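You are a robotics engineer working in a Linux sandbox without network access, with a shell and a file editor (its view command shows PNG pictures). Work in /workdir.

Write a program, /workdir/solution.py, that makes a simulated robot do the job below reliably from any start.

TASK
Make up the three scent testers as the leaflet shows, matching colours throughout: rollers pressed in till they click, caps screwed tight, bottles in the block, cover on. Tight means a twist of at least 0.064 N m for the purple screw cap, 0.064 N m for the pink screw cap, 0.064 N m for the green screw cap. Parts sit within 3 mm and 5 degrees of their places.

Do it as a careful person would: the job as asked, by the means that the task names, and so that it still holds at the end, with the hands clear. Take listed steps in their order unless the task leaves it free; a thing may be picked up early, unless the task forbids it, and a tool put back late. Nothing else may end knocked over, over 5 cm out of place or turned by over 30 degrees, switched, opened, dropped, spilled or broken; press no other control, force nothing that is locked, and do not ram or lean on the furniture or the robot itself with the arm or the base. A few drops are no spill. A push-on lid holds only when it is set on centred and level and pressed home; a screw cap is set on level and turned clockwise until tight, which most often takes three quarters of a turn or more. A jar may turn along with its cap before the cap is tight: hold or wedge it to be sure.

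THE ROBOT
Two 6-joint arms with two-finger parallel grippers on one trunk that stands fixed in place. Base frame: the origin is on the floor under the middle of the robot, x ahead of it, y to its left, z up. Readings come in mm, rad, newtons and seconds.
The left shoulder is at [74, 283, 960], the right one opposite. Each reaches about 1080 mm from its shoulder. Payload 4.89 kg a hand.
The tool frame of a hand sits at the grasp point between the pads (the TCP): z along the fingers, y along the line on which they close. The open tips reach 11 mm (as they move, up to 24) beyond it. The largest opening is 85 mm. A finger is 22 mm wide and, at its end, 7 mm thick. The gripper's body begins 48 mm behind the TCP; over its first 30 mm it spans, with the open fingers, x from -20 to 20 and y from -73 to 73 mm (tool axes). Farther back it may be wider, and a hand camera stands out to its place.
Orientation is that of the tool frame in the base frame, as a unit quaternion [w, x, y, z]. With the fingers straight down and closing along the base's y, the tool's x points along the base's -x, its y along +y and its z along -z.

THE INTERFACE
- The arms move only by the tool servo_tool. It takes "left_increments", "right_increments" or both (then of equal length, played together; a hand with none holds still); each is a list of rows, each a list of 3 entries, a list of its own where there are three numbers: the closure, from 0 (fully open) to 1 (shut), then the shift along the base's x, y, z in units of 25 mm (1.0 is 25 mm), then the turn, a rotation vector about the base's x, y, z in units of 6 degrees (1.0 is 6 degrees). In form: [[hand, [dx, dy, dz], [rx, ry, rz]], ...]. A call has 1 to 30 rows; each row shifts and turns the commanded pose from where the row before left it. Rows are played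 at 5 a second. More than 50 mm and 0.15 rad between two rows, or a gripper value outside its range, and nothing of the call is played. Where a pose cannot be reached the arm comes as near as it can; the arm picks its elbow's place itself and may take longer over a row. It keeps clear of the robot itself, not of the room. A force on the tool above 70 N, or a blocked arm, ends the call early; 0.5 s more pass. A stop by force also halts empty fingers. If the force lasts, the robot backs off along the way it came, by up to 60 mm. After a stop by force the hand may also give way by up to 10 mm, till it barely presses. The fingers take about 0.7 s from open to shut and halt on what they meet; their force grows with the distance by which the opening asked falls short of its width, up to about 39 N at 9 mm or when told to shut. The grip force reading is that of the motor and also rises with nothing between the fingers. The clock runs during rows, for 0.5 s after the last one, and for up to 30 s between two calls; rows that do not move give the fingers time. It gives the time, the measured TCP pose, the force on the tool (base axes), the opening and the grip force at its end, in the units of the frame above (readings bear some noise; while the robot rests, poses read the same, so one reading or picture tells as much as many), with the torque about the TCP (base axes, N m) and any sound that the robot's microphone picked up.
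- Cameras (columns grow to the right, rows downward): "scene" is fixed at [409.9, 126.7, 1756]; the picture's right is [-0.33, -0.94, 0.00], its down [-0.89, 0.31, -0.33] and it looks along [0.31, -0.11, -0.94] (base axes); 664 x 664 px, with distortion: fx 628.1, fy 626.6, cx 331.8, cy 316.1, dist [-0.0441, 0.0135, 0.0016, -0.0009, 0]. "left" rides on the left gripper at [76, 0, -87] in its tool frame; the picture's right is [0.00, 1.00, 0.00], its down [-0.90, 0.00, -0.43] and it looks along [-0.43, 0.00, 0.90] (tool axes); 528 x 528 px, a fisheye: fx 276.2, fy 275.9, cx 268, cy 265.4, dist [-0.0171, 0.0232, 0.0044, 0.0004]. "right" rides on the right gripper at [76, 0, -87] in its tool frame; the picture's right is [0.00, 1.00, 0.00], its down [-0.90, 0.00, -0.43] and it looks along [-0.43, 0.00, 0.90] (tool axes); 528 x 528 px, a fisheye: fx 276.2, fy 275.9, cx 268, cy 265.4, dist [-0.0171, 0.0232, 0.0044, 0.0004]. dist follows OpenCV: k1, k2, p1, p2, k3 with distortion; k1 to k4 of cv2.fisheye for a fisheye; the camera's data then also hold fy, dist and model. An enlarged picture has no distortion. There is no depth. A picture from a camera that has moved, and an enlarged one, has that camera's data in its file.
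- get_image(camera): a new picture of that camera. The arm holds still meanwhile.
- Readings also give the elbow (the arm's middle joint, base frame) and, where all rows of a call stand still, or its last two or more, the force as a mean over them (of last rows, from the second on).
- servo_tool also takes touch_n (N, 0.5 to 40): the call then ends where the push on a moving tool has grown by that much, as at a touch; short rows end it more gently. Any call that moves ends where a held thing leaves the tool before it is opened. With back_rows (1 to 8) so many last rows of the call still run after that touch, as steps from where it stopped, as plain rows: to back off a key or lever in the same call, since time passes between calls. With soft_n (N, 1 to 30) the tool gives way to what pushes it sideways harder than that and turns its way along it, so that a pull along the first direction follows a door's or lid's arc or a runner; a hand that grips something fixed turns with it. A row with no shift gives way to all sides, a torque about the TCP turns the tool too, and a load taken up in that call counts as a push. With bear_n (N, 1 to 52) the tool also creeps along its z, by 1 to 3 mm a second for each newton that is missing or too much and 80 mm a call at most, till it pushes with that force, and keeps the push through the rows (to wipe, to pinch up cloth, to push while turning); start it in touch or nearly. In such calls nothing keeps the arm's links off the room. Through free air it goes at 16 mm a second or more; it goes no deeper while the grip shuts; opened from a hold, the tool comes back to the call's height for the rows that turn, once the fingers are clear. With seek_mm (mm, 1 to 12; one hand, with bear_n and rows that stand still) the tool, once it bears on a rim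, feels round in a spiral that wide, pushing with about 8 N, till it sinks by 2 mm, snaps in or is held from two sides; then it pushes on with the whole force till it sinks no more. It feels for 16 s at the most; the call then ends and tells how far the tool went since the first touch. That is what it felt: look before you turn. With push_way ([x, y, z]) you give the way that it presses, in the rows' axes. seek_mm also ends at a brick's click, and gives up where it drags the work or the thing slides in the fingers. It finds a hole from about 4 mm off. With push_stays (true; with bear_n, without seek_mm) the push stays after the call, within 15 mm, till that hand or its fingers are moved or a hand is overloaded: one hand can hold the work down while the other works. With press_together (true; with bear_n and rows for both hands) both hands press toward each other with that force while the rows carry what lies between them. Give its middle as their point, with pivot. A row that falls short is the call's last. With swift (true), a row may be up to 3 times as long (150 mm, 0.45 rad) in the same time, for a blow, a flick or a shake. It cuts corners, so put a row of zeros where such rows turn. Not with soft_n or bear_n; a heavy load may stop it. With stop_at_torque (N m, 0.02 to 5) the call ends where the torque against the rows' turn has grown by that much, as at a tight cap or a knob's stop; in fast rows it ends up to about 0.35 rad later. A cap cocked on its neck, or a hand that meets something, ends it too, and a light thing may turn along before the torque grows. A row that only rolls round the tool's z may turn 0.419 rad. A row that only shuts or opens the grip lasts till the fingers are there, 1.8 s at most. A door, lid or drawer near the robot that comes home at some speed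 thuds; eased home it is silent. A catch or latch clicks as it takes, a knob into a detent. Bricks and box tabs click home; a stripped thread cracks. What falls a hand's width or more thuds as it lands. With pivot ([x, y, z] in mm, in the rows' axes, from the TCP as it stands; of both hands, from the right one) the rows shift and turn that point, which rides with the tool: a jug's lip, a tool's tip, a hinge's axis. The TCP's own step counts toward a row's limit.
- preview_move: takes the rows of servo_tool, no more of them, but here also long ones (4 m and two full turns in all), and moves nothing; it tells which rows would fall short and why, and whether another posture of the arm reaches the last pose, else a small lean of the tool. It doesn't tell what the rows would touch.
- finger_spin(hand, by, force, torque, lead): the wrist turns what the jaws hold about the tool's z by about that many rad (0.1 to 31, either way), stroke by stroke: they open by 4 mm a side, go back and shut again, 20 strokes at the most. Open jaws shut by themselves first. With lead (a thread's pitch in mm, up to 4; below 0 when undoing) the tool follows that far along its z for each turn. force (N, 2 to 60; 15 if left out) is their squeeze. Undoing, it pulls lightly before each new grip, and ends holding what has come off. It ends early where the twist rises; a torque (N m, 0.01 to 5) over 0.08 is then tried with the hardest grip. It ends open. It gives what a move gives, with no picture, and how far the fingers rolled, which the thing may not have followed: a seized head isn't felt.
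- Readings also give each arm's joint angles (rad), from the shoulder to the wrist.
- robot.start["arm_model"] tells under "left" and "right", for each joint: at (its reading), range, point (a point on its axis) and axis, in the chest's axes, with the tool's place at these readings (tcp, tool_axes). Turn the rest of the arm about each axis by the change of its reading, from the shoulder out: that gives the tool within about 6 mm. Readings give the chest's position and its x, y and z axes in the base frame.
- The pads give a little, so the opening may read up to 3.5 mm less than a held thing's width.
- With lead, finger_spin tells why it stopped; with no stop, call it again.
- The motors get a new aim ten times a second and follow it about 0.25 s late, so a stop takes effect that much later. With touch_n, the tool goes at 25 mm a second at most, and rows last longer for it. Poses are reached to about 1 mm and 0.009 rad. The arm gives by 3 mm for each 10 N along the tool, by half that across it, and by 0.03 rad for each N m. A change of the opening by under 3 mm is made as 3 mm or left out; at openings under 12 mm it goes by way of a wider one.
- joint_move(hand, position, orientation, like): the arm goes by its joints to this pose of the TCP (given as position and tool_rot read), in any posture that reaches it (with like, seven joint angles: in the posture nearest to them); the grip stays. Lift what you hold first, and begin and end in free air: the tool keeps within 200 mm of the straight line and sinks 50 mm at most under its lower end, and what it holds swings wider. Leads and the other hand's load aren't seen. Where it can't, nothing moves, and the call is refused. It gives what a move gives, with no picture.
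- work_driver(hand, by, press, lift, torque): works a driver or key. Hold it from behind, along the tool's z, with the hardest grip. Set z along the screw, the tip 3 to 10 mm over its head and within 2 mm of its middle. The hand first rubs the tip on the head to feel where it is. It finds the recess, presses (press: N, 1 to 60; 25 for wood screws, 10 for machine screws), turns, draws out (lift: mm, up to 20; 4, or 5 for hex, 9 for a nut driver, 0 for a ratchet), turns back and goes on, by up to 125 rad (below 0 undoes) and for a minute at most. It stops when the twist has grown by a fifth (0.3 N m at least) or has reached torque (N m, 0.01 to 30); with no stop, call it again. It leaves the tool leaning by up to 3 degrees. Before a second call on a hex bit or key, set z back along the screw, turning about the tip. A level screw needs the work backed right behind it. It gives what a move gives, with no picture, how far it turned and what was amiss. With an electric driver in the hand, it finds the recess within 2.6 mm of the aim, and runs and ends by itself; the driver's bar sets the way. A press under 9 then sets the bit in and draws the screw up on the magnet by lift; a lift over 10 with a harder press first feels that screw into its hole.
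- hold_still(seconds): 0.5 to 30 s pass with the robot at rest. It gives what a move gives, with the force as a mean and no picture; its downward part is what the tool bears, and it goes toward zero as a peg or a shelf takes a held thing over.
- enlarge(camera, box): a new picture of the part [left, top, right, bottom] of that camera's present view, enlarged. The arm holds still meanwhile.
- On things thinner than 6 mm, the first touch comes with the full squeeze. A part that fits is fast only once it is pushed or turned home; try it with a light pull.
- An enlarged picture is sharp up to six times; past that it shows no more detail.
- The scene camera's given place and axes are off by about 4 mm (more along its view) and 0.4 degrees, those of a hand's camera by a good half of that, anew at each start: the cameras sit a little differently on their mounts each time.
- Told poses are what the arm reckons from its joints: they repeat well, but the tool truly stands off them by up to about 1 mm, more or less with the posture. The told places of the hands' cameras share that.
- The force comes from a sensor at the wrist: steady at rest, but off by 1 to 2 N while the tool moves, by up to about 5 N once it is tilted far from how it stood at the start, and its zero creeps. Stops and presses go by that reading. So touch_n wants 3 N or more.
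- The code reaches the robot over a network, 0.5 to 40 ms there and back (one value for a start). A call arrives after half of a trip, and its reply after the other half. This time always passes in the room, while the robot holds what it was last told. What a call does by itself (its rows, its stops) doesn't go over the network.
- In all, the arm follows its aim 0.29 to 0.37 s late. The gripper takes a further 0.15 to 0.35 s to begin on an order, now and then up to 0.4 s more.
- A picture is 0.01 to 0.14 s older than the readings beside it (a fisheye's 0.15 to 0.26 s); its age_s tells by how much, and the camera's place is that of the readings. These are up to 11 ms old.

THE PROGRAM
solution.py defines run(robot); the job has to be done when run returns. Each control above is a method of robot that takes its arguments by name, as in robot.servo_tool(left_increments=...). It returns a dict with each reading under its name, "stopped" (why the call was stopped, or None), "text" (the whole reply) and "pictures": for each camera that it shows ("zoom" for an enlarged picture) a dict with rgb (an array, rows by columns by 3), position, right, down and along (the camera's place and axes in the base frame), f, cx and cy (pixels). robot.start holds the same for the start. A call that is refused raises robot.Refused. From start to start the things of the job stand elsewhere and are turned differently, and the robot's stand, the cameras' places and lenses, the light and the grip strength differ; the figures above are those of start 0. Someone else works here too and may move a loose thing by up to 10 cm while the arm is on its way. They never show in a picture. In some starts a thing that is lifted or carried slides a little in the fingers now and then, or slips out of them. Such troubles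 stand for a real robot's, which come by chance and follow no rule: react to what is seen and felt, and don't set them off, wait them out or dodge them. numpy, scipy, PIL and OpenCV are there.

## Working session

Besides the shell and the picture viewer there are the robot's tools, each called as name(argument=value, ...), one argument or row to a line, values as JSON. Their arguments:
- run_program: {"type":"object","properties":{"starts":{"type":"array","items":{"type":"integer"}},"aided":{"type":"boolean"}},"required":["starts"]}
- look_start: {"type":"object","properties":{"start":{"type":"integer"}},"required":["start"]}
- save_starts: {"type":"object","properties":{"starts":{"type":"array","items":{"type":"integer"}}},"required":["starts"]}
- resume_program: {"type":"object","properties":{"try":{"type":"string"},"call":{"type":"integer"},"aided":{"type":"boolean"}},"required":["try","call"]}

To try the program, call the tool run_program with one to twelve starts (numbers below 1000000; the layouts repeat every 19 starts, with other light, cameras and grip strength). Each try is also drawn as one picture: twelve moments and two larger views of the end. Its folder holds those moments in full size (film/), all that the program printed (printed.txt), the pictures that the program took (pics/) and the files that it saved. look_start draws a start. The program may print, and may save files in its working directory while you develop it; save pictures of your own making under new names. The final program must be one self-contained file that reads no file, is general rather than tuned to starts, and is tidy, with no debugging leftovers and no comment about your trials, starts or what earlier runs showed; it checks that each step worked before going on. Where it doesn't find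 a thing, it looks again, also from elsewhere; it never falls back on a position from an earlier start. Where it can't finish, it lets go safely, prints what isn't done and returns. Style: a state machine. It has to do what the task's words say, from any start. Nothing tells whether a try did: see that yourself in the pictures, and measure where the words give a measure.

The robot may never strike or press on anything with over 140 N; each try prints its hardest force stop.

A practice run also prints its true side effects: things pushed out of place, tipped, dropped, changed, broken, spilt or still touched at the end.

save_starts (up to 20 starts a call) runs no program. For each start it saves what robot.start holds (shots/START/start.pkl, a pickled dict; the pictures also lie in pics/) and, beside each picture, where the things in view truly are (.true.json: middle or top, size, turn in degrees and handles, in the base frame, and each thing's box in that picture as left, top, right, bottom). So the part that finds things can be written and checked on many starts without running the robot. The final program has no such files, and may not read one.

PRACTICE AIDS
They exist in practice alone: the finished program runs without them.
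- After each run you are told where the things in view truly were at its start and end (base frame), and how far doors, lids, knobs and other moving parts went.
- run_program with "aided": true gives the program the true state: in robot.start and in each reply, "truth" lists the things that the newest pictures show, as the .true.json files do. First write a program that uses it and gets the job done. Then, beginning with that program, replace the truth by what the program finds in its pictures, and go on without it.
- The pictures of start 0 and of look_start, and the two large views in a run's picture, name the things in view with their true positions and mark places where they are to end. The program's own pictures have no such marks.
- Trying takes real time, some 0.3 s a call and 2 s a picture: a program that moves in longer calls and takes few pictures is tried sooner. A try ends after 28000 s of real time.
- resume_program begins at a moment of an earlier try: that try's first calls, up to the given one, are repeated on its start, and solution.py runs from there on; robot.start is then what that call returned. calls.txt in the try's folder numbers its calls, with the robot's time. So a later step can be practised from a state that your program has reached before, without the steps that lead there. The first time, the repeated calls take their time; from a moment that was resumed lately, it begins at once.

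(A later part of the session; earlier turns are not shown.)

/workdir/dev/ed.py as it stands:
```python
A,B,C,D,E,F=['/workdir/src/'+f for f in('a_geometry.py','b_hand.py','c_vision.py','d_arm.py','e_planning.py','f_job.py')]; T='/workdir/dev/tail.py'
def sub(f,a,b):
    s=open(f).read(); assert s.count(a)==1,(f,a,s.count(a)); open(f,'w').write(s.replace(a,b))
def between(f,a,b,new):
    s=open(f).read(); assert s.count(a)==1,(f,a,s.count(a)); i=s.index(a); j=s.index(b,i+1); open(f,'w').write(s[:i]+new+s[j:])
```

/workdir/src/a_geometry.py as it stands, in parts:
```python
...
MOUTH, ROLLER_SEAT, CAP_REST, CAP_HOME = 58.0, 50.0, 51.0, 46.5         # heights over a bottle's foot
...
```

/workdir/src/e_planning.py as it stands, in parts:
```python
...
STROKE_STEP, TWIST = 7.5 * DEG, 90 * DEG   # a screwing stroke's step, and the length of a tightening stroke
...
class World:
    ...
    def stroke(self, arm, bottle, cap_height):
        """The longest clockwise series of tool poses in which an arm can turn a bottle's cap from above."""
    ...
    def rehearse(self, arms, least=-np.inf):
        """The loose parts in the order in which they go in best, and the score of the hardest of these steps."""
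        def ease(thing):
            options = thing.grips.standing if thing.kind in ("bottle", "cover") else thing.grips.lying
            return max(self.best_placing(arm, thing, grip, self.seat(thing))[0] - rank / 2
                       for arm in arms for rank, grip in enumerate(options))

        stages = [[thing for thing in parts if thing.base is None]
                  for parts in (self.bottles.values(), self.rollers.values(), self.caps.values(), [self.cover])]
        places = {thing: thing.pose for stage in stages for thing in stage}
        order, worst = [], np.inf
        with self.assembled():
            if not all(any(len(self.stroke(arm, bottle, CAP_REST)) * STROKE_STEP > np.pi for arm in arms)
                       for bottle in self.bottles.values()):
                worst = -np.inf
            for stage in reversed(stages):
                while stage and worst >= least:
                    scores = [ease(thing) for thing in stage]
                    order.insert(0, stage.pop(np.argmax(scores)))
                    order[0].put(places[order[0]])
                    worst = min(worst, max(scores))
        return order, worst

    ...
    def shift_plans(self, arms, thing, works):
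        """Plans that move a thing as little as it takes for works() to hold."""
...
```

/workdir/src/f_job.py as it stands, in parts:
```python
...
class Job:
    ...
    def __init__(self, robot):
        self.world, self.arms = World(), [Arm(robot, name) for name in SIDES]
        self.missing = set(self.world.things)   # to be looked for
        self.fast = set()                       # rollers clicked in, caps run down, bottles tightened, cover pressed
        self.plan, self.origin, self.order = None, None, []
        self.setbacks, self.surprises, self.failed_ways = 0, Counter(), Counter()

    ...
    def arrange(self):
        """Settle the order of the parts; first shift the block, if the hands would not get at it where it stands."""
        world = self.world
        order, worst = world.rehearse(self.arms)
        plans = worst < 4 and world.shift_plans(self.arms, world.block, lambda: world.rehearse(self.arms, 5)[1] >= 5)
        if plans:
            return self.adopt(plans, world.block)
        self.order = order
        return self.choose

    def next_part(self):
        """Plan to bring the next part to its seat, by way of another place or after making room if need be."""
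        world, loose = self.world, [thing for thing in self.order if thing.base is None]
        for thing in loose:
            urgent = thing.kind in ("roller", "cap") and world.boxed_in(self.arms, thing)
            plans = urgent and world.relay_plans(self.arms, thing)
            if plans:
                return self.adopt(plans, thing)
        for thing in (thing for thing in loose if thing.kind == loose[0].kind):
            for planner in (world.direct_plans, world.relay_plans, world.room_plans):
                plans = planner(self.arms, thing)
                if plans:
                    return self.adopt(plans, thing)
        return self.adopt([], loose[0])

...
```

```bash
cd /workdir && python3 - <<'EOF'
exec(open('/workdir/dev/ed.py').read())
sub(E,"""            if not all(any(len(self.stroke(arm, bottle, CAP_REST)) * STROKE_STEP > np.pi for arm in arms)
                       for bottle in self.bottles.values()):
""","""            if not all(any(len(self.stroke(arm, bottle, height)) * STROKE_STEP > np.pi for arm in arms)
                       for height in (CAP_REST + 15, CAP_REST) for bottle in self.bottles.values()):
""")
sub(F,"""        self.plan, self.origin, self.order = None, None, []
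""","""        self.plan, self.origin, self.order, self.cramped = None, None, [], False
""")
sub(F,"""        plans = worst < 4 and world.shift_plans(self.arms, world.block, lambda: world.rehearse(self.arms, 5)[1] >= 5)
""","""        self.cramped = worst < 4
        plans = self.cramped and world.shift_plans(self.arms, world.block, lambda: world.rehearse(self.arms, 5)[1] >= 5)
""")
sub(F,"""        world, loose = self.world, [thing for thing in self.order if thing.base is None]
""","""        world, loose = self.world, [thing for thing in self.order if thing.base is None]
        if self.cramped:   # with one more part out of the way, there may be room to shift the block
            self.order = []
""")
EOF
export OMP_NUM_THREADS=1; (timeout 570 python3 dev/m1.py "[44,4,6,10,23,25,29]+list(range(82,400,19))" > /tmp/m1.txt 2>&1 & timeout 570 python3 dev/m1.py "list(range(80,280,19))+list(range(86,280,19))" > /tmp/m2.txt 2>&1; wait); cut -c1-260 /tmp/m1.txt /tmp/m2.txt
```

```text
44 19s 2213 moved purple roller moved pink roller RELAY-block:l0(21) RELAY-piR:re76(32) RELAY-grR:r-106(38) RELAY-puC:r90(45) 
4 15s 2254 RELAY-block:r0(22) RELAY-piR:re90(39) RELAY-grC:le90(45) 
6 16s 2016 RELAY-block:l0(19) RELAY-grR:l-94(41) RELAY-puC:r90(45) 
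10 11s 2041 RELAY-block:r-22(19) 
23 13s 2140 RELAY-block:r0(22) RELAY-grC:re90(45) 
25 17s 2094 RELAY-block:l0(21) RELAY-grR:r-106(41) RELAY-puC:r90(45) 
29 13s 2041 RELAY-block:r-22(19) 
82 19s 2039 moved pink roller moved purple cap RELAY-block:l0(20) RELAY-grR:r-106(41) 
101 20s 2103 moved purple cap moved pink cap RELAY-block:l0(23) RELAY-grR:r-106(40) RELAY-puC:r90(45) 
120 19s 2026 moved cover moved purple bottle RELAY-block:l0(20) RELAY-grR:l-94(42) RELAY-puC:r90(45) 
139 20s 2145 moved purple roller moved cover RELAY-block:l0(23) RELAY-piR:le90(38) RELAY-grR:r-106(42) RELAY-puC:r90(45) 
158 20s 2116 moved pink roller moved pink roller RELAY-block:l12(18) RELAY-piR:re76(33) RELAY-grR:l-94(41) RELAY-puC:r90(45) 
177 15s 1498 moved block moved purple cap RELAY-grR:l-94(38) RELAY-puC:re64(42) <<Trouble: there is no room to turn the purple cap>> <<Trouble: there is no room to turn the purple cap>> <<Trouble: there is no room to turn the purple cap>> <<Trouble: there is n
196 36s 2251 moved purple cap moved green roller RELAY-block:l0(14) RELAY-grR:r-118(40) RELAY-puC:le116(42) 
215 18s 2036 moved cover moved green roller RELAY-block:l0(21) RELAY-grR:l-94(43) RELAY-puC:r90(45) 
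234 19s 2096 moved rack moved purple roller RELAY-block:l0(20) RELAY-grR:r-106(41) RELAY-puC:r90(45) 
253 19s 2097 moved pink bottle moved purple roller RELAY-block:l0(21) RELAY-grR:r-106(41) RELAY-puC:r90(45) 
272 18s 1983 moved block moved cover RELAY-block:l0(25) RELAY-grR:r-118(38) RELAY-puC:r90(45) 
291 16s 2069 moved green cap moved pink cap RELAY-block:l0(22) RELAY-grR:r-106(41) RELAY-puC:r90(45) 
310 13s 1943 moved pink bottle moved block RELAY-grR:l-94(34) RELAY-puC:re64(42) 
329 17s 2093 moved purple roller moved purple roller RELAY-block:l0(21) RELAY-grR:r-106(41) RELAY-puC:r90(45) 
348 17s 2103 moved green bottle moved purple roller RELAY-block:l0(21) RELAY-grR:r-106(41) RELAY-puC:r90(45) 
367 12s 1954 moved block moved green roller RELAY-grR:r-106(41) RELAY-puC:r90(45) 
386 19s 2025 moved green bottle moved purple roller RELAY-block:l12(17) RELAY-grR:l-94(41) RELAY-puC:r90(45) 
80 15s 2113 moved green bottle moved pink roller RELAY-block:r0(22) RELAY-grC:re90(45) 
99 15s 2232 moved green bottle moved pink bottle RELAY-block:r0(22) RELAY-piR:re90(39) RELAY-grC:re90(45) 
118 14s 2136 moved purple cap moved rack RELAY-block:r0(22) RELAY-grC:re90(45) 
137 13s 2206 moved green cap moved pink cap RELAY-block:r0(23) RELAY-grC:le90(45) 
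156 14s 2025 moved pink bottle moved block RELAY-block:r-22(20) 
175 13s 2144 moved purple bottle moved green bottle RELAY-block:r0(22) RELAY-grC:re90(45) 
194 15s 2169 moved green roller moved purple cap RELAY-block:r0(22) RELAY-grR:re76(43) RELAY-grC:le90(45) 
213 18s 2220 moved green cap moved pink cap RELAY-block:r0(23) RELAY-piR:re90(39) RELAY-grR:r118(36) RELAY-grC:r90(46) RELAY-cover:l0(48) 
232 17s 2164 moved block moved pink bottle RELAY-block:r-22(19) RELAY-grC:le64(45) 
251 16s 2124 moved green roller moved pink roller RELAY-block:r0(21) RELAY-grC:le90(45) 
270 15s 2210 moved purple cap moved rack RELAY-block:r0(23) RELAY-grC:le64(45) 
86 15s 1993 moved cover moved block RELAY-block:r0(24) 
105 13s 2047 moved cover moved pink roller RELAY-block:r-22(19) 
124 15s 2086 moved purple roller moved rack RELAY-block:r-22(19) RELAY-puR:re116(43) 
143 14s 2041 moved purple bottle moved pink bottle RELAY-block:l0(21) 
162 14s 2045 moved pink bottle moved rack RELAY-block:r-22(19) 
181 14s 2038 moved rack moved rack RELAY-block:r-22(19) 
200 13s 2041 moved cover moved purple bottle RELAY-block:l0(21) 
219 15s 2037 moved green bottle moved purple bottle RELAY-block:l22(18) 
238 14s 2091 moved purple cap moved green roller RELAY-block:r-22(19) RELAY-puC:re64(44) 
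257 15s 2078 moved pink bottle moved rack RELAY-block:r-22(19) RELAY-puR:re64(42) 
276 16s 2109 moved purple cap moved cover RELAY-block:r-22(19) RELAY-puC:re64(44) 
```

```bash
cd /workdir && awk 'length>120' src/*.py | head; cat build.sh; ./build.sh final; wc -l solution.py; python3 -c "import ast;ast.parse(open('solution.py').read())"
```

```text
#!/bin/sh
cd /workdir; cat src/[a-f]_*.py > solution.py
[ "$1" = final ] || cat dev/tail.py >> solution.py
python3 -c "import solution" && wc -l solution.py
1692 solution.py
1692 solution.py
```

```bash
cd /workdir && sed -n 1,420p solution.py
```

```text
"""Make up three scent testers: bottles into the block, rollers pressed in, caps screwed tight, cover on.

Lengths are in mm, angles in rad and places in the robot's base frame unless said otherwise.
A part's own frame has its origin at its foot and z upward, as the part stands when assembled.
"""
import itertools
from collections import Counter, namedtuple
from contextlib import contextmanager
from functools import cached_property, lru_cache, partial

import cv2
import numpy as np
from scipy.optimize import least_squares
from scipy.spatial.distance import cdist
from scipy.spatial.transform import Rotation

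DEG = np.pi / 180
UP = np.array([0.0, 0.0, 1.0])
BENCH = 750.0                           # height of the bench top
COLOURS = ("purple", "pink", "green")   # in the order of the block's holes


class Trouble(Exception):
    """A step did not go as it should."""


# ---------------------------------------------------------------------------------------------- geometry

def unit(v):
    return np.asarray(v, float) / max(np.linalg.norm(v), 1e-12)


def heading(angle):
    return np.array([np.cos(angle), np.sin(angle), 0.0])


def bearing(v):
    return np.arctan2(v[1], v[0])


def wrap(angle):
    return (angle + np.pi) % (2 * np.pi) - np.pi


def turn(vector):
    return cv2.Rodrigues(np.asarray(vector, float))[0]


def turn_between(start, end):
    return Rotation.from_matrix(end @ start.T).as_rotvec()


def tool(azimuth, lean=0.0):
    """Tool axes with the camera's side toward the azimuth and the fingers swung from straight down toward it."""
    x = np.cos(lean) * heading(azimuth) + np.sin(lean) * UP
    z = np.sin(lean) * heading(azimuth) - np.cos(lean) * UP
    return np.column_stack([x, heading(azimuth - np.pi / 2), z])


class Pose:
    """A place p with axes R."""

    def __init__(self, p=(0, 0, 0), R=np.eye(3)):
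        self.p, self.R = np.array(p, float), R

    def __matmul__(self, other):
        return Pose(self.at(other.p), self.R @ other.R)

    def inverse(self):
        return Pose(-self.p @ self.R, self.R.T)

    def at(self, points):
        return self.p + np.asarray(points, float) @ self.R.T

    def local(self, points):
        return (np.asarray(points, float) - self.p) @ self.R

    def moved(self, shift):
        return Pose(self.p + shift, self.R)

    def backed(self, distance):
        return self.moved(-distance * self.R[:, 2])

    def lifted_to(self, height):
        return self.moved(UP * max(height - self.p[2], 0))

    def varied(self, x):
        """Shifted by x[:3] and turned by x[3:] in its own axes."""
        return self @ Pose(x[:3], turn(x[3:]))


def upright(place, yaw=0.0, height=BENCH):
    return Pose([place[0], place[1], height], turn(yaw * UP))


def box(x, y, z):
    return np.array(list(itertools.product(x, y, z)), float)


def rings(*profile):
    """Points round the z axis for each (height, radius)."""
    angles = np.arange(0, 360, 12) * DEG
    return np.concatenate([np.column_stack([r * np.cos(angles), r * np.sin(angles), np.full(len(angles), z)])
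                           for z, r in profile])


def shell(x, y, z, spacing):
    """Points over the sides and top of a box, as balls (x, y, z, radius) without size."""
    points = box(*(np.linspace(a, b, int((b - a) / spacing) + 2) for a, b in (x, y, z)))
    outer = np.isin(points[:, 0], x) | np.isin(points[:, 1], y) | (points[:, 2] == z[1])
    return np.column_stack([points[outer], np.zeros(outer.sum())])


def beads(*spans):
    """Balls (x, y, z, radius) that fill each stretch (from, to, radius) of the z axis."""
    return np.array([[0, 0, z, r] for a, b, r in spans
                     for z in np.linspace(a + r / 2, b - r / 2, int((b - a) / r * 1.5) + 1)])


# ---------------------------------------------------------------------------------------------- the parts

BLOCK_TOP, HOLE_FLOOR, COVER_SEAT = 30.0, 8.0, 16.0                     # heights over the block's foot
MOUTH, ROLLER_SEAT, CAP_REST, CAP_HOME = 58.0, 50.0, 51.0, 46.5         # heights over a bottle's foot
HOLES, HOLE_RADIUS = (-42.0, 0.0, 42.0), 13.05                          # along the block
LEDGE = 4.0                                                             # round the block, for the cover to sit on
STRIP_Y = -18.6                                                         # the block's colour marks, beside its holes
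LEAFLET_WIDTH = 330.0

# size: length, width, height; skin: convex pieces with their look ("own" is the part's colour); bulk: balls
Shape = namedtuple("Shape", "size skin bulk")
SHAPES = {
    "bottle": Shape((25, 25, 58),
                    [("glass", rings((0, 12), (6, 12.5))), ("own", rings((6, 12.6), (38, 12.6))),
                     ("glass", rings((38, 12.5), (41, 12.5), (46, 8.3))), ("glass", rings((46, 8.3), (58, 8.3)))],
                    beads((0, 40, 12.5), (44, 56, 8.3))),
    "roller": Shape((15, 15, 23.4),
                    [("pale", rings((0, 4.8), (1, 5.5), (8, 5.5))), ("own", rings((8, 7.5), (18, 6.7), (19.5, 5.4))),
                     (None, rings((19.5, 4.7), (21.8, 3.7), (23.4, 1)))],
                    beads((0, 8, 5.5), (8, 20, 7.5))),
    "cap": Shape((23, 23, 31), [("own", rings((0, 11.5), (29.7, 11.5), (31, 10.2)))], beads((2, 29, 11.7))),
    "block": Shape((144, 54, 30),
                   [(colour, box((x - 16, x + 16), (STRIP_Y - 3, STRIP_Y + 3), (BLOCK_TOP,)))
                    for colour, x in zip(COLOURS, HOLES)],
                   np.vstack([shell((-72, 72), (-27, 27), (4, 16), 12), shell((-68, 68), (-23, 23), (22, 30), 9)])),
    "cover": Shape((144, 54, 78), [], shell((-72, 72), (-27, 27), (0, 78), 12)),
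    "rack": Shape((125, 44, 13), [], shell((-62.5, 62.5), (-22, 22), (5, 13), 9)),
}
SUNK = {"bottle": BLOCK_TOP - HOLE_FLOOR, "roller": MOUTH - ROLLER_SEAT}   # how much of a seated part is out of sight

# low: how far over the part's foot the fingers end; width: gripped; opening: to go round it; lean: of the tool against
# the part's axis; attitude: a further turn in the part's frame (both in degrees); aside: a shift along the tool's x
Grip = namedtuple("Grip", "low width opening lean attitude aside", defaults=[(0, 0, 0), 0])
# those that take a standing and a lying part to its seat; those that only lay down a lying or an upturned one anew
Grips = namedtuple("Grips", "standing lying makeshift upturned", defaults=[(), (), ()])


def grips(low, width, opening, leans, spins=(0,), asides=(0,)):
    return tuple(Grip(low, width, opening, lean, (0, 0, spin), aside)
                 for aside in asides for lean in leans for spin in spins)


def endwise(length, *ways):
    """Grips in which the fingers close along a part's axis: straight, and leaning either way for each (tilt, aside)."""
    ways = [(0, 0), *((tilt * sign, aside * sign) for tilt, aside in ways for sign in (1, -1))]
    return tuple(Grip(length / 2, length - 0.3, length + 7, 90 + tilt, (roll, 0, 0), aside)
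                 for tilt, aside in ways for roll in (90, -90))


TOP_GRIP, BODY_GRIP = Grip(CAP_HOME + 19, 22.4, 31, 0), Grip(8, 24.8, 50, 78)   # on a tester's cap and on its bottle
BY_THE_LABEL = grips(14, 24.8, 34, (90, -90, 62, -62, 120, -120), asides=(0, 14, -14))
GRIPS = {
    "bottle": Grips(grips(46, 16.3, 30, (0, 15, 30)), grips(46, 16.3, 30, (76, 62, 50)),
                    BY_THE_LABEL + grips(46, 16.3, 30, (90, -90)) + endwise(58, (26, 0), (26, -8))),
    "tester": Grips((TOP_GRIP,), grips(*TOP_GRIP[:3], (76, 62, 50)), BY_THE_LABEL + grips(*TOP_GRIP[:3], (90, -90))),
    "roller": Grips(grips(7.5, 13.9, 22, (0,)), grips(7.5, 13.9, 22, (84, 78, 74)),
                    grips(7.5, 13.9, 22, (94, -94, 106, -106, -82, 124, -124)) + grips(0, 13.9, 22, (62, -62))
                    + endwise(23.4, (26, 3), (14, -7))
                    + grips(-3, 13.9, 20, (118, -118)) + grips(8, 13.9, 20, (68, -68)),
                    grips(7.5, 13.9, 22, (140, 128))),
    "cap": Grips(grips(5, 22.4, 31, (0, 20)), grips(5, 22.4, 31, (72, 60, 48)),
                 grips(5, 22.4, 31, (90, -90, 112, -112, -68, 130, -130, -50))
                 + endwise(31, (26, 0), (26, -9))
                 + grips(-11, 22.4, 29, (116, -116)) + grips(22, 22.4, 29, (64, -64)),
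                 grips(5, 22.4, 31, (140, 128))),
    "cover": Grips(grips(58, 54, 74, (0, 12, -12, 22, -22))),
    "block": Grips(grips(20, 46, 56, (0, 12, -12, 22, -22), (0, 180))),
    "rack": Grips(grips(3, 44, 56, (0, 12, -12), (0, 180), (0, 30, -30))),
}


class Thing:
    """A part that rests on the bench or rides on a base (another part or a hand); its pose is None while unknown."""

    def __init__(self, kind, colour=None):
        self.kind, self.colour, self.shape, self.grips = kind, colour, SHAPES[kind], GRIPS[kind]
        self.base, self.offset, self.riders = None, None, []

    def __str__(self):
        return f"{self.colour} {self.kind}" if self.colour else self.kind

    @property
    def pose(self):
        return self.offset if self.base is None else self.base.pose and self.base.pose @ self.offset

    @property
    def middle(self):
        return self.pose.at(UP * self.shape.size[2] / 2)

    @property
    def lying(self):
        return abs(self.pose.R[2, 2]) < 0.5

    def put(self, pose, base=None):
        if self.base:
            self.base.riders.remove(self)
        if base:
            base.riders.append(self)
        self.base, self.offset = base, base.pose.inverse() @ pose if base else pose

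    def group(self):
        return [self] + [part for rider in self.riders for part in rider.group()]

    def corners(self):
        x, y, z = self.shape.size
        return self.pose.at(box((-x / 2, x / 2), (-y / 2, y / 2), (0, z)))

    def pieces(self):
        seated = isinstance(self.base, Thing)
        if seated and self.kind == "roller" and len(self.base.riders) > 1:
            return []
        floor, pose = [-np.inf, -np.inf, SUNK.get(self.kind, 0) * seated], self.pose
        return [(self.colour if look == "own" else look, pose.at(np.maximum(points, floor)))
                for look, points in self.shape.skin]

    def balls(self):
        return np.column_stack([self.pose.at(self.shape.bulk[:, :3]), self.shape.bulk[:, 3]])


def lying_pose(kind, place, yaw):
    """A round part on its side with its middle over the place and its top end toward the yaw."""
    width, _, length = SHAPES[kind].size
    axes = turn(yaw * UP) @ turn([0, (94 if kind == "roller" else 90) * DEG, 0])
    return Pose([place[0], place[1], BENCH + width / 2 - 0.3 * (kind == "roller")], axes).backed(length / 2)


def lying_poses(kind, place):
    return [lying_pose(kind, place, yaw) for yaw in np.arange(0, 360, 30) * DEG]


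def resting_poses(kind, place):
    """The ways in which a round part may rest at a place: a list of the usual poses and one of the others."""
    lying, standing = lying_poses(kind, place), [upright(place)]
    if kind == "bottle":   # its label or its cap may be at the place
        return standing, [pose.moved(along * pose.R[:, 2]) for pose in lying for along in (7, -33)]
    return lying, standing


@contextmanager
def in_thought(things):
    """Lets things be moved about for a while and then puts them back as they were."""
    before = [(thing.base, thing.offset, list(thing.riders)) for thing in things]
    try:
        yield
    finally:
        for thing, state in zip(things, before):
            thing.base, thing.offset, thing.riders = state


# ---------------------------------------------------------------------------------------------- the robot's build

SIDES = {"left": 1, "right": -1}
CAMERA = Pose([75.7, 0, -87.3], np.array([[0, -0.9029, -0.4299], [1, 0, 0], [0, -0.4299, 0.9029]]))
FISHEYE_F, FISHEYE_CENTRE, FISHEYE_SIZE = 276.0, np.array([266.0, 265.0]), 528
OPEN = 85.0
REACH = 807.0           # from the shoulder to the wrist, with the elbow still a little bent
ROLL_LIMIT = 3.02
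SLANT_LIMITS = -0.985, 0.85   # across the arm's plane: outward the wrist gets flat, inward the hand meets the forearm

Posture = namedtuple("Posture", "slack out roll slant joints")


def tip_reach(width):
    """How far the fingertips stand beyond the TCP at this opening."""
    return np.sqrt(57.15 ** 2 - (width / 2 - 5.9) ** 2) - 32.85


def finger_boxes(width):
    """Lower and upper corners, in tool axes, of the boxes that make up the finger on the +y side."""
    y, tip = width / 2, tip_reach(width)
    return np.array([[[-11, y, tip - 38], [11, y + 7, tip]],
                     [[-8, y, tip - 38], [8, y + 14, tip - 7]],
                     [[-20, y + 2, -42], [20, min(y + 38, 73), tip - 38]],
                     [[-20, 14, -100], [20, 67 + width / 14, -42]]])


@lru_cache(maxsize=None)
def hand_boxes(width):
    """The boxes of the whole hand: both fingers from their tips back, then palm, body, camera and plug."""
    finger = finger_boxes(width)
    body = [[[-20, -14, -75], [20, 14, -48]], [[-36, -36, -100], [36, 36, -75]],
            [[38, -16, -127], [101, 16, -85]], [[-55, -20, -124], [-30, 20, -84]]]
    return np.concatenate([np.stack([finger, np.sort(finger * [1, -1, 1], axis=1)], 1).reshape(-1, 2, 3), body])


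@lru_cache(maxsize=None)
def hand_corners(width):
    return np.array([box(*limits.T) for limits in hand_boxes(width)])


def in_sight(pose, width, load, points):
    """Which points the camera of a hand at this pose sees past the fingers and their load (balls in tool axes)."""
    rays = pose.local(points) - CAMERA.p
    bulk = [(load[:, :3] - load[:, 3:]).min(0, initial=0), (load[:, :3] + load[:, 3:]).max(0, initial=0)]
    crossings = (np.array([*hand_boxes(int(width))[:9], bulk]) - CAMERA.p) / (rays[:, None, None] + 1e-9)
    hidden = (np.maximum(crossings.min(2).max(2), 0) < np.minimum(crossings.max(2).min(2), 1)).any(1)
    return ~hidden & (rays @ CAMERA.R[:, 2] > np.cos(0.8) * np.linalg.norm(rays, axis=1))


def posture(side, pose):
    """The arm at a tool pose: reach to spare and its direction, wrist roll, the tool's slant, joint places."""
    shoulder = np.array([60, 420 * side, 960.0])
    z = pose.R[:, 2]
    wrist = pose.p - 242 * z
    span = wrist - shoulder
    out = heading(bearing(span) + side * np.arcsin(min(134 / np.hypot(span[0], span[1]), 1)))
    link = unit((z @ out) * UP - z[2] * out)
    knuckle = wrist - 100 * link
    r, h = (knuckle - shoulder) @ out, knuckle[2] - shoulder[2]
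    rise = np.arctan2(h, r) + np.arccos(min((r * r + h * h + 425 ** 2 - 392 ** 2) / (850 * np.hypot(r, h)), 1))
    elbow = shoulder + 425 * (np.cos(rise) * out + np.sin(rise) * UP)
    joints = [pose.p - 125 * z, wrist - 15 * z, knuckle - 15 * link, shoulder + r * out + h * UP, elbow]
    return Posture(np.sqrt(REACH ** 2 - h * h) - r, out, np.arctan2(link @ pose.R[:, 1], -link @ pose.R[:, 0]),
                   side * (z[1] * out[0] - z[0] * out[1]), np.array(joints))


def link_balls(joints):
    """Balls that cover the arm from behind the gripper to the elbow."""
    return np.vstack([np.linspace([*a, radii[0]], [*b, radii[1]], count) for a, b, count, radii
                      in zip(joints, joints[1:], (4, 4, 4, 10), ((42, 46), (50, 58), (58, 78), (62, 56)))])


def coordinates(side, pose):
    """Place, azimuth, slant and lean of a tool pose, with the azimuth counted along the wrist's range."""
    angles = Rotation.from_matrix(pose.R @ tool(0).T).as_euler("ZXY")
    near = np.pi - posture(side, pose).roll
    return np.array([*pose.p, near + wrap(angles[0] - near), *angles[1:]])


def within_reach(side, numbers):
    """The tool pose with these coordinates, drawn in and turned back as far as the arm's length and wrist ask."""
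    def pose(azimuth):
        return Pose(numbers[:3], Rotation.from_euler("ZXY", [azimuth, *numbers[4:]]).as_matrix() @ tool(0))

    out = bearing(posture(side, pose(numbers[3])).out)
    dead = np.arctan2(np.tan(np.pi - ROLL_LIMIT + 0.03), np.cos(numbers[5]))
    turned = pose(np.clip(numbers[3], out + dead, out + 2 * np.pi - dead))
    arm = posture(side, turned)
    return turned.moved(arm.out * min(arm.slack + 2, 0))


# ---------------------------------------------------------------------------------------------- seeing

HOLLOW = 0.1        # log contrast from which the end of a cap counts as open
COVER_BEVEL = 0.7   # how far inside its sides the cover's top is seen to end


def ramp(*values):
    """+1 where all the values are well over zero, -1 where one is well under."""
    return np.clip(np.minimum.reduce(values), -1, 1).astype(np.float32)


class View:
    """An enlarged (distortion-free) picture, with the pose of its camera."""

    def __init__(self, picture, camera):
        self.rgb, self.f, self.camera = picture["rgb"], picture["f"], camera
        self.centre = np.array([picture["cx"], picture["cy"]])
        self.clear = np.ones(self.rgb.shape[:2], np.uint8)

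    def project(self, points):
        v = self.camera.local(points)
        return self.centre + self.f * v[..., :2] / np.maximum(v[..., 2:], 1)

    def on_level(self, pixel, height):
        ray = self.camera.R @ np.append(pixel - self.centre, self.f)
        return self.camera.p + ray * (height - self.camera.p[2]) / min(ray[2], -1e-6)

    def shows(self, point):
        u, v = self.project(point).astype(int)
        return 0 <= v < self.clear.shape[0] and 0 <= u < self.clear.shape[1] and bool(self.clear[v, u])

    def sample(self, image, points):
        """An image's values at rows and columns of points."""
        return cv2.remap(image, np.float32(self.project(points)), None, cv2.INTER_LINEAR)

    def hide(self, points):
        """Disregard what lies behind the convex body with these corners."""
        outline = cv2.convexHull(self.project(points).astype(np.int32))
        cv2.fillConvexPoly(self.clear, outline, 0)
        cv2.polylines(self.clear, [outline], True, 0, 5)

    def flatten(self, image, frame, half, step):
        """The image as it would lie in the xy plane of a frame, out to half each way; rows follow y."""
        corners = np.array([[-1, -1], [1, -1], [1, 1], [-1, 1]], np.float32)
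        pixels = self.project(frame.at(np.column_stack([corners * 40, np.zeros(4)]))).astype(np.float32)
        warp = cv2.getPerspectiveTransform((corners * 40 + half) / np.float32(step), pixels)
        return cv2.warpPerspective(image, warp, (int(2 * half / step),) * 2,
                                   flags=cv2.INTER_LINEAR | cv2.WARP_INVERSE_MAP, borderMode=cv2.BORDER_REPLICATE)

    @cached_property
    def tones(self):
        """Log ratios of red to green and of green to blue, and log brightness."""
        red, green, blue = cv2.split(np.log(cv2.GaussianBlur(self.rgb.astype(np.float32), (0, 0), 0.9) + 8))
        return red - green - 0.02, green - blue - 0.04, (red + green + blue) / 3

    @cached_property
    def warmth(self):
        """Log saturation toward the bench's own hue, which the clear cover lowers."""
        a, b, _ = self.tones
        return np.log(np.maximum(a + 0.6 * b, 0) + 0.08)
```

```bash
cd /workdir && sed -n 420,850p solution.py
```

```text
        return np.log(np.maximum(a + 0.6 * b, 0) + 0.08)

    @cached_property
    def looks(self):
        """For each look, a map from -1 (surely not) to +1 (surely so)."""
        a, b, light = self.tones
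        bench = (a > 0.08) & (b > 0.3 * a) & (b < 1.2 * a) & (light > 4)
        usual_warmth, usual_light = ((np.median(self.warmth[bench]), np.median(light[bench]))
                                     if bench.mean() > 0.03 else (-0.6, 4.9))
        shaded = np.minimum((usual_light - 0.8 - light) / 0.2, 0.5)   # lit by the red bench alone, colours look redder
        green = (0.8 * np.maximum(shaded, 0) * np.clip(b - 0.2, 0, 0.5) - a - 0.14) / 0.08
        violet, blue = (0.2 * a - b - 0.07) / 0.06, (-b - 0.55 * a - 0.1) / 0.04
        plain = np.minimum(-green, -violet)
        maps = {"green": ramp(green, b / 0.05),
                "purple": ramp(violet, np.maximum(blue, shaded), (a + 0.02) / 0.05),
                "pink": ramp(violet, -blue, (a - 0.08) / 0.05),
                "wood": ramp((b - 1.25 * a - 0.04) / 0.05, (b - 0.16) / 0.05, plain, (a + 0.03) / 0.04),
                "pale": ramp((usual_warmth - 0.62 - self.warmth) / 0.3, plain, (light - usual_light + 1) / 0.2),
                "glass": 0.5 * ramp(np.maximum((usual_light - 0.7 - light) / 0.2, (b - 0.42) / 0.08), plain),
                "bench": ramp((a - 0.06) / 0.04, (1.3 * a - b) / 0.04, plain)}
        return {look: value * self.clear for look, value in maps.items()}

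    def blobs(self, colour, least):
        """Centres of the patches of a colour with at least that many pixels."""
        mask = cv2.morphologyEx(np.uint8(self.looks[colour] > 0.3), cv2.MORPH_OPEN, np.ones((3, 3), np.uint8))
        _, _, stats, centres = cv2.connectedComponentsWithStats(mask)
        return centres[1:][stats[1:, cv2.CC_STAT_AREA] >= least]

    def paint(self, pieces):
        """Lay convex pieces over the picture, the first on top; gives for each look [agreement, pixels]."""
        free, sums = self.clear.copy(), {}
        for look, points in pieces:
            pixels = self.project(points)
            left, top = np.maximum(pixels.min(0), 0).astype(int)
            right, bottom = np.minimum(pixels.max(0) + 2, free.shape[::-1]).astype(int)
            if right <= left or bottom <= top:
                continue
            window = free[top:bottom, left:right]
            mask = np.zeros_like(window)
            cv2.fillConvexPoly(mask, cv2.convexHull(np.int32((pixels - (left, top)) * 16)), 1, shift=4)
            mask &= window
            window -= mask
            if look:
                count = cv2.countNonZero(mask)
                mean = cv2.mean(self.looks[look][top:bottom, left:right], mask)[0]
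                sums[look] = sums.get(look, 0) + np.array([mean * count, count])
        return sums

    def in_order(self, pieces):
        """Pieces from near to far, with those that lie flat on a surface last."""
        return sorted(pieces, key=lambda piece: (np.ptp(piece[1][:, 2]) < 0.01,
                                                 np.linalg.norm(piece[1].mean(0) - self.camera.p)))

    def agreement(self, things, company=()):
        """For each look of the things, how well it is seen (-1 to 1), if their company leaves enough of it in sight."""
        pieces = [(look if part in things else None, points)
                  for part in {*things, *company} for look, points in part.pieces()]
        pixel = np.linalg.norm(things[0].middle - self.camera.p) / self.f
        return {look: total / count for look, (total, count) in self.paint(self.in_order(pieces)).items()
                if count * pixel ** 2 > 25}

    def fit(self, pieces, frame, steps, finest):
        """Vary the pieces in the axes of a frame, by steps that shrink, till they explain the picture best.

        Gives the six numbers of the change, and the agreement summed in square mm."""
        local = [(look, frame.local(points)) for look, points in self.in_order(pieces)]

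        def judge(x):
            varied = frame.varied(x)
            return sum(total for total, _ in self.paint([(look, varied.at(points)) for look, points in local]).values())

        x, scale = np.zeros(6), 1.0
        best = judge(x)
        while scale >= finest:
            before = best
            for axis, sign in itertools.product(np.flatnonzero(steps), (1, -1)):
                for _ in range(3):
                    trial = x + np.eye(6)[axis] * sign * scale * steps[axis]
                    score = judge(trial)
                    if score <= best:
                        break
                    x, best = trial, score
            if best - before < 0.002 * abs(best) + 1:
                scale /= 2
        return x, best * (self.camera.local(frame.p)[2] / self.f) ** 2


def fit_edges(model, spread, reaches):
    """Find the six numbers x that lay straight edges on rising slopes of the pictures.

    model(x) lists (image, pixels on the edges, pixels further along them, pixels beside them on the high side).
    Gives x and the share of the points that have a slope right under them."""
    x, spread = np.zeros(6), np.maximum(spread, 1e-5)
    for reach in reaches:
        found, offsets = [], np.arange(-reach, reach + 0.1, 0.5)
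        for image, on, further, beside in model(x):
            normal = (further - on)[:, ::-1] * [1, -1]
            normal *= (np.sign(np.sum((beside - on) * normal, 1)) / np.linalg.norm(normal, axis=1))[:, None]
            track = np.float32(on[:, None] + offsets[:, None] * normal[:, None])
            profile = cv2.remap(image, track, None, cv2.INTER_LINEAR, borderMode=cv2.BORDER_REPLICATE)
            slope = cv2.GaussianBlur(np.gradient(profile, axis=1), (13, 5), 2, sigmaY=1)
            weight = np.maximum(slope - 0.7 * slope.max(1, keepdims=True), 0)
            weight *= abs(offsets - offsets[slope.argmax(1), None]) < 4
            seen = weight.sum(1) > 0
            found.append((on + (weight @ offsets / (weight.sum(1) + 1e-9))[:, None] * normal, normal, seen))

        def misses(x):
            return np.concatenate([np.sum((part[1] - edge) * normal, 1)[seen]
                                   for part, (edge, normal, seen) in zip(model(x), found)])

        x = least_squares(lambda x: np.append(misses(x) * 5 / reach, x / spread), x, loss="soft_l1", x_scale=spread).x
    return x, np.sum(abs(misses(x)) < 2) / sum(len(seen) for _, _, seen in found)


def edge_points(*edges):
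    """Points on straight edges (from, to, outward, count), further along them, and beside them."""
    on = np.concatenate([np.linspace(a, b, n) for a, b, _, n in edges])
    along = np.concatenate([[unit(np.subtract(b, a))] * n for a, b, _, n in edges])
    return np.array([on, on + along, on + np.concatenate([[out] * n for _, _, out, n in edges])])


def camera_mount(pictures):
    """The camera's true pose on the hand, from pictures of the open finger on the -y and on the +y side."""
    outline = edge_points(((9.5, 44, 9.85), (9.5, 47.8, 9.85), (0, 0, 1), 8),
                          ((-6, 42.66, 11), (6, 42.66, 11), (0, -1, 0), 14),
                          ((-11, 42.71, 4), (-11, 42.71, -22), (0, -1, 0), 24),
                          ((11, 49.27, 6.5), (11, 49.27, 3), (0, 1, 0), 6))
    reds = [np.float32(picture["rgb"][..., 0]) for picture in pictures]

    def model(x):
        return [(red, *View(picture, CAMERA.varied(x)).project(outline * [1, side, 1]))
                for red, picture, side in zip(reds, pictures, (-1, 1))]

    x, share = fit_edges(model, (3, 3, 3, 0.005, 0.005, 0.005), (60, 25, 10, 5))
    return CAMERA.varied(x), share


def find_rectangle(view, image, kind, near, half, allowed):
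    """Search round a place for the top face of a box that is lower in the image than its surroundings.

    Gives the box's pose and the contrast along its outline, from 0 to 1."""
    length, width, height = SHAPES[kind].size
    step, best = 2.0, (0.0, None)
    grid = np.stack(np.meshgrid(*[np.arange(int(2 * half / step)) * step - half] * 2, 0), -1)[:, :, 0]
    for yaw in np.arange(0, 180, 3) * DEG:
        frame = upright(near, yaw, BENCH + height)
        flat, score = view.flatten(image, frame, half, step), 0
        for axis, across, run in ((0, width, (int(length / step) | 1, 1)), (1, length, (1, int(width / step) | 1))):
            rise = cv2.blur(np.clip((np.roll(flat, -2, axis) - np.roll(flat, 2, axis)) / 0.3, -1, 1), run)
            shift = int(across / 2 / step)
            score = score + (np.roll(rise, -shift, axis) - np.roll(rise, shift, axis)) * (0.3, 0.2)[axis]
        score *= allowed(frame.at(grid))
        peak = np.unravel_index(score.argmax(), score.shape)
        if score[peak] > best[0]:
            best = score[peak], upright(frame.at(grid[peak]), yaw)
    return best[1], best[0]


def trace_cover(view, pose, spread):
    """The cover's pose refined from the long sides and the near end of its top; None unless all three are found."""
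    x, y, z = np.array(SHAPES["cover"].size) / (2, 2, 1) - (0, COVER_BEVEL, 0)
    end = np.sign(pose.local(view.camera.p)[0])
    edges = [edge_points(((-x + 3, s * y, z), (x - 3, s * y, z), (0, s, 0), 40)) for s in (-1, 1)]
    edges.append(edge_points(((end * x, -y + 3, z), (end * x, y - 3, z), (end, 0, 0), 30)))
    edges = [edge[:, [view.shows(point) for point in pose.at(edge[0])]] for edge in edges]
    if min(edge.shape[1] for edge in edges) < 6:
        return None
    scale = view.f / np.linalg.norm(pose.at([0, 0, z]) - view.camera.p)
    change, _ = fit_edges(lambda v: [(view.warmth, *view.project(pose.varied(v).at(np.hstack(edges))))],
                          spread, [max(mm * scale, 4) for mm in (7, 3, 1.2)])
    pose = pose.varied(change)
    sides = [view.sample(view.warmth, pose.at([on + 1.5 * (out - on), on - 1.5 * (out - on)])) for on, _, out in edges]
    return pose if all(np.median(outside - inside) > 0.3 for outside, inside in sides) else None


def block_outline(eye):
    """Points on the edges at which the bright wood of the block's top ends, as seen from a place in its frame."""
    edges = []
    for axis, sign in itertools.product((0, 1), (-1, 1)):
        out, along = sign * np.eye(3)[axis], np.eye(3)[1 - axis]
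        half, run = np.array(SHAPES["block"].size)[[axis, 1 - axis]] / 2 - LEDGE
        slant, middle = (eye @ out - half) / (eye[2] - BLOCK_TOP), half * out + BLOCK_TOP * UP
        if not -LEDGE / (BLOCK_TOP - COVER_SEAT) < slant < 0.1:   # else the ledge, just as bright, adjoins
            edges.append((middle - (run - 2) * along, middle + (run - 2) * along, -out, int(run)))
    for x in HOLES:
        edges.append(((x - 14, STRIP_Y + 3, BLOCK_TOP), (x + 14, STRIP_Y + 3, BLOCK_TOP), (0, 1, 0), 14))
        edges += [((x + 16 * s, STRIP_Y - 2, BLOCK_TOP), (x + 16 * s, STRIP_Y + 2, BLOCK_TOP), (s, 0, 0), 6)
                  for s in (-1, 1)]
        for angle in np.arange(0, 360, 10) * DEG:
            rim = [x, 0, BLOCK_TOP] + HOLE_RADIUS * heading(angle)
            edges.append((rim, rim + heading(angle + np.pi / 2), heading(angle), 1))
    return edge_points(*edges)


def trace_block(view, block):
    """Put the block exactly in place, by its colours and then by its edges; tells whether it was seen there."""
    with in_thought([block]):
        settle(view, block, 0.06)
        rough, shares = block.pose, list(view.agreement(block.group()).values())
        for _, points in pieces_of(block)[len(COLOURS):]:
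            view.hide(points)
    if len(shares) < 2 or np.mean(shares) < 0.2:
        return False
    outline = block_outline(rough.local(view.camera.p))
    outline = outline[:, [view.shows(point) for point in rough.at(outline[2])]]
    if outline.shape[1] >= 40:
        green, scale = np.float32(view.rgb[..., 1]), view.f / np.linalg.norm(rough.p - view.camera.p)
        change, share = fit_edges(lambda x: [(green, *view.project(rough.varied(x).at(outline)))],
                                  (1, 1, 0, 0, 0, 0.02), [max(mm * scale, 3) for mm in (2.2, 1.1)])
        if share > 0.6:
            block.put(rough.varied(change))
            return True
    if np.mean(shares) > 0.45:
        block.put(rough)
    return np.mean(shares) > 0.45


def pieces_of(thing):
    return [piece for part in thing.group() for piece in part.pieces()]


def settle(view, thing, finest=0.03):
    """Slide and turn a thing on the bench till it fits the picture; gives the agreement in square mm."""
    frame = upright(thing.middle, bearing(thing.pose.R[:, 2 if thing.lying else 0]), thing.middle[2])
    yaw_step = 0.03 if thing.kind == "block" else 0.2 * thing.lying
    change, area = view.fit(pieces_of(thing), frame, (3, 3, 0, 0, 0, yaw_step), finest)
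    thing.put(frame.varied(change) @ frame.inverse() @ thing.pose)
    return area


def is_seen(view, thing, expected):
    """Whether the picture bears out a round part; its glass will do for a bottle that was expected there."""
    shares = view.agreement(thing.group())
    if expected and shares.get("glass", 0) > 0.08 and shares.get(thing.colour, 0) > -0.6:
        return True
    if thing.kind == "bottle" and unit(view.camera.p - thing.middle) @ thing.pose.R[:, 2] > np.cos(13 * DEG):
        return False   # too little of its label shows from straight above
    return (shares.get(thing.colour, -1) > (0 if expected else 0.25 if thing.kind == "bottle" else 0.35)
            and shares.get("pale", 1) > -0.4 and shares.get("glass", 1) > 0)


def identify(view, things, place, tumbled, expected=False):
    """Put that one of some round parts in place which explains the picture near a place best, and give it; or None.

    Bottles are taken to stand and other parts to lie, unless they may have tumbled."""
    def rough(thing, pose):
        thing.put(pose)
        return view.fit(pieces_of(thing), pose, np.zeros(6), 2)[1]

    best = 0, None, None
    for thing in things:
        with in_thought([thing]):
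            starts = [thing.pose] * expected
            for poses in resting_poses(thing.kind, place)[:1 + tumbled]:
                starts += sorted(poses, key=partial(rough, thing))[-1 - len(poses) // 8:]
            for pose in starts:
                thing.put(pose)
                start, area = thing.middle, settle(view, thing, 0.12)
                if area > best[0] and np.linalg.norm(thing.middle - start) < 16 and is_seen(view, thing, expected):
                    best = area, thing, thing.pose
    _, thing, pose = best
    if thing:
        thing.put(pose)
        settle(view, thing)
    return thing


def block_guesses(view):
    """Poses of the block that suit a purple and a green patch, as its marks or as the parts in its outer holes."""
    for (height, aside), purple, green in itertools.product(((BLOCK_TOP, -STRIP_Y), (40, 0), (75, 0)),
                                                            view.blobs("purple", 10), view.blobs("green", 10)):
        ends = np.array([view.on_level(pixel, BENCH + height) for pixel in (purple, green)])
        if abs(np.linalg.norm(ends[1] - ends[0]) - np.ptp(HOLES)) < 12:
            yield upright(ends.mean(0), bearing(ends[1] - ends[0])) @ Pose([0, aside, 0])


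def end_contrast(view, cap):
    """Which end of a cap faces the camera (0 foot, 1 top) and how much its rim differs from the inside; or None."""
    facing = unit(view.camera.p - cap.middle) @ cap.pose.R[:, 2]
    if abs(facing) < 0.33:
        return None
    end, shifts = int(facing > 0), box(*[np.linspace(-1.2, 1.2, 7)] * 2, (0,))[:, None]
    rim, within = (view.sample(view.tones[2], cap.pose.at(rings((end * cap.shape.size[2], radius)) + shifts))
                   for radius in (9.6, 7.5))
    return end, abs(rim - within).mean(1).min()


def turn_over(cap):
    """Swap the two ends of a cap."""
    middle = Pose(cap.middle, cap.pose.R @ turn([np.pi, 0, 0]))
    cap.put(middle.backed(cap.shape.size[2] / 2))


def orient_cap(view, cap):
    """Turn a cap end for end if the picture shows its opening at the top end, or none at the foot."""
    facing = end_contrast(view, cap)
    if facing and facing[0] == (facing[1] > HOLLOW):
        turn_over(cap)


def find_limits(views):
    """The x of the bench's near edge and the pose of the leaflet's foot, a long pale edge; or None."""
    step, half = 3.0, 600
    places = np.arange(int(2 * half / step)) * step - half

    def mosaic(images, frame):
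        weights = [view.flatten(np.float32(np.pad(view.clear[1:-1, 1:-1], 1)), frame, half, step) for view in views]
        total = sum(view.flatten(image, frame, half, step) * w for view, image, w in zip(views, images, weights))
        return np.where(sum(weights) > 0.5, total, np.nan) / (sum(weights) + 1e-6)

    frame = upright((850, 0))
    bench = np.nan_to_num(mosaic([view.looks["bench"] for view in views], frame))[abs(places) < 350]
    edge = frame.p[0] + places[np.cumsum(np.median(bench, 0))[places < 100].argmin()]
    lines = []
    for yaw in np.arange(-12, 13) * DEG:
        frame = upright((edge + 300, 0), yaw)
        flat = mosaic([view.warmth for view in views], frame)
        fall = np.clip(np.nan_to_num(np.roll(flat, 2, 1) - np.roll(flat, -2, 1)) / 0.8, -1, 1)
        line = cv2.blur(fall, (1, int(LEAFLET_WIDTH / step))) * (abs(places) < 180)
        merit = line - 0.002 * places - 0.002 * np.maximum(abs(places) - 150, 0)[:, None] - (line < 0.5)
        row, column = np.unravel_index(merit.argmax(), line.shape)
        lines.append((merit[row, column], line[row, column], upright(frame.at([places[column], places[row], 0]), yaw)))
    _, contrast, foot = max(lines, key=lambda line: line[0])
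    return (edge, foot) if contrast >= 0.5 else None


# ---------------------------------------------------------------------------------------------- moving

STILL = (np.zeros(3), np.zeros(3))
STRIDE, STRIDE_ANGLE = 42.0, 0.14   # the most that one row shifts and turns


class Arm:
    """One arm with its hand and camera."""

    def __init__(self, robot, name):
        self.robot, self.name, self.side = robot, name, SIDES[name]
        self.home = Pose([480, 450 * self.side, 1050], tool(np.pi))
        self.mount, self.riders, self.grip = CAMERA, [], None
        self.closure, self.steady, self.sounds = 0.0, True, []
        self.note(robot.start)

    @property
    def load(self):
        return self.riders[0] if self.riders else None

    def note(self, reply):
        axes = Rotation.from_quat(np.roll(reply[f"{self.name}_tool_rot"], -1)).as_matrix()
        self.pose = Pose(reply[f"{self.name}_position"], axes)
        self.width = reply[f"{self.name}_grip_width"]
        self.force = np.array(reply[f"{self.name}_force"])
        self.twist = reply[f"{self.name}_ft_torque"][2]
        if reply.get("heard"):
            self.sounds.append(str(reply["heard"]))

    def balls(self):
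        hand = self.pose.at(np.vstack([box(*np.linspace(*limits, 3).T) for limits in hand_boxes(int(self.width))]))
        return np.vstack([link_balls(posture(self.side, self.pose).joints), np.insert(hand, 3, 6, axis=1)])

    def held(self):
        """The balls of what the hand holds, in tool axes."""
        balls = np.vstack([np.zeros((0, 4)), *(part.balls() for load in self.riders for part in load.group())])
        return np.column_stack([self.pose.local(balls[:, :3]), balls[:, 3]])

    def play(self, steps, **options):
        """Run steps (shift, turn); gives why they were stopped, or None. A load that got away is trouble."""
        rows = [[self.closure, (shift / 25).tolist(), (angle / (6 * DEG)).tolist()] for shift, angle in steps]
        self.steady = len(steps) > 1 and steps[-1] is steps[-2] is STILL
        for first in range(0, len(rows), 30):
            reply = self.robot.servo_tool(**{f"{self.name}_increments": rows[first:first + 30]}, **options)
            self.note(reply)
            load = self.load
            if load and self.width < self.grip.width / 2:
                load.put(None)
                raise Trouble(f"the {load} slipped out of the fingers")
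            if reply["stopped"]:
                self.steady = False
                return reply["stopped"]
        return None

    def steps(self, poses, stride=STRIDE):
        steps = []
        for before, after in zip([self.pose, *poses], poses):
            shift, angle = after.p - before.p, turn_between(before.R, after.R)
            count = int(max(np.linalg.norm(shift) / stride, np.linalg.norm(angle) / STRIDE_ANGLE)) + 1
            steps += [(shift / count, angle / count)] * count
        return steps

    def follow(self, poses):
        """Pass through poses in free air and come to rest."""
        stopped = self.play(self.steps(poses) + [STILL, STILL])
        if stopped:
            raise Trouble(f"the {self.name} arm was {stopped}")
        self.check_arrival(poses[-1])

    def rise(self, height):
        """Go straight up from where the hand may be pressing on something."""
        goal = self.pose.moved(height * UP)
        self.play(self.steps([goal], 16))
        self.follow([goal])

    def check_arrival(self, goal):
        if np.linalg.norm(goal.p - self.pose.p) + 100 * np.linalg.norm(turn_between(self.pose.R, goal.R)) > 12:
            raise Trouble(f"the {self.name} arm fell short")

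    def feel(self, goal, stride=3.0, touch=4.0):
        """Go straight to a pose unless something is touched; tells whether it was."""
        touched = bool(self.play(self.steps([goal], stride), touch_n=touch))
        if not touched:
            self.check_arrival(goal)
        return touched

    def approach(self, goal):
        """Like feel, but slowing down and making up for its errors toward the end."""
        way = unit(goal.p - self.pose.p)
        for short, stride in ((10.4, 5.5), (5.2, 3.2), (0, 3.2)):
            if (goal.p - self.pose.p) @ way > short + 2 and self.feel(goal.moved(-short * way), stride):
                return True
        return False

    def bear(self, force):
        """Push along the fingers."""
        self.play([STILL] * 6, bear_n=force)

    def open_to(self, width):
        self.closure = 1 - width / OPEN
        self.play([STILL])

    def picture(self, window):
        if not self.steady:
            self.play([STILL, STILL])
```

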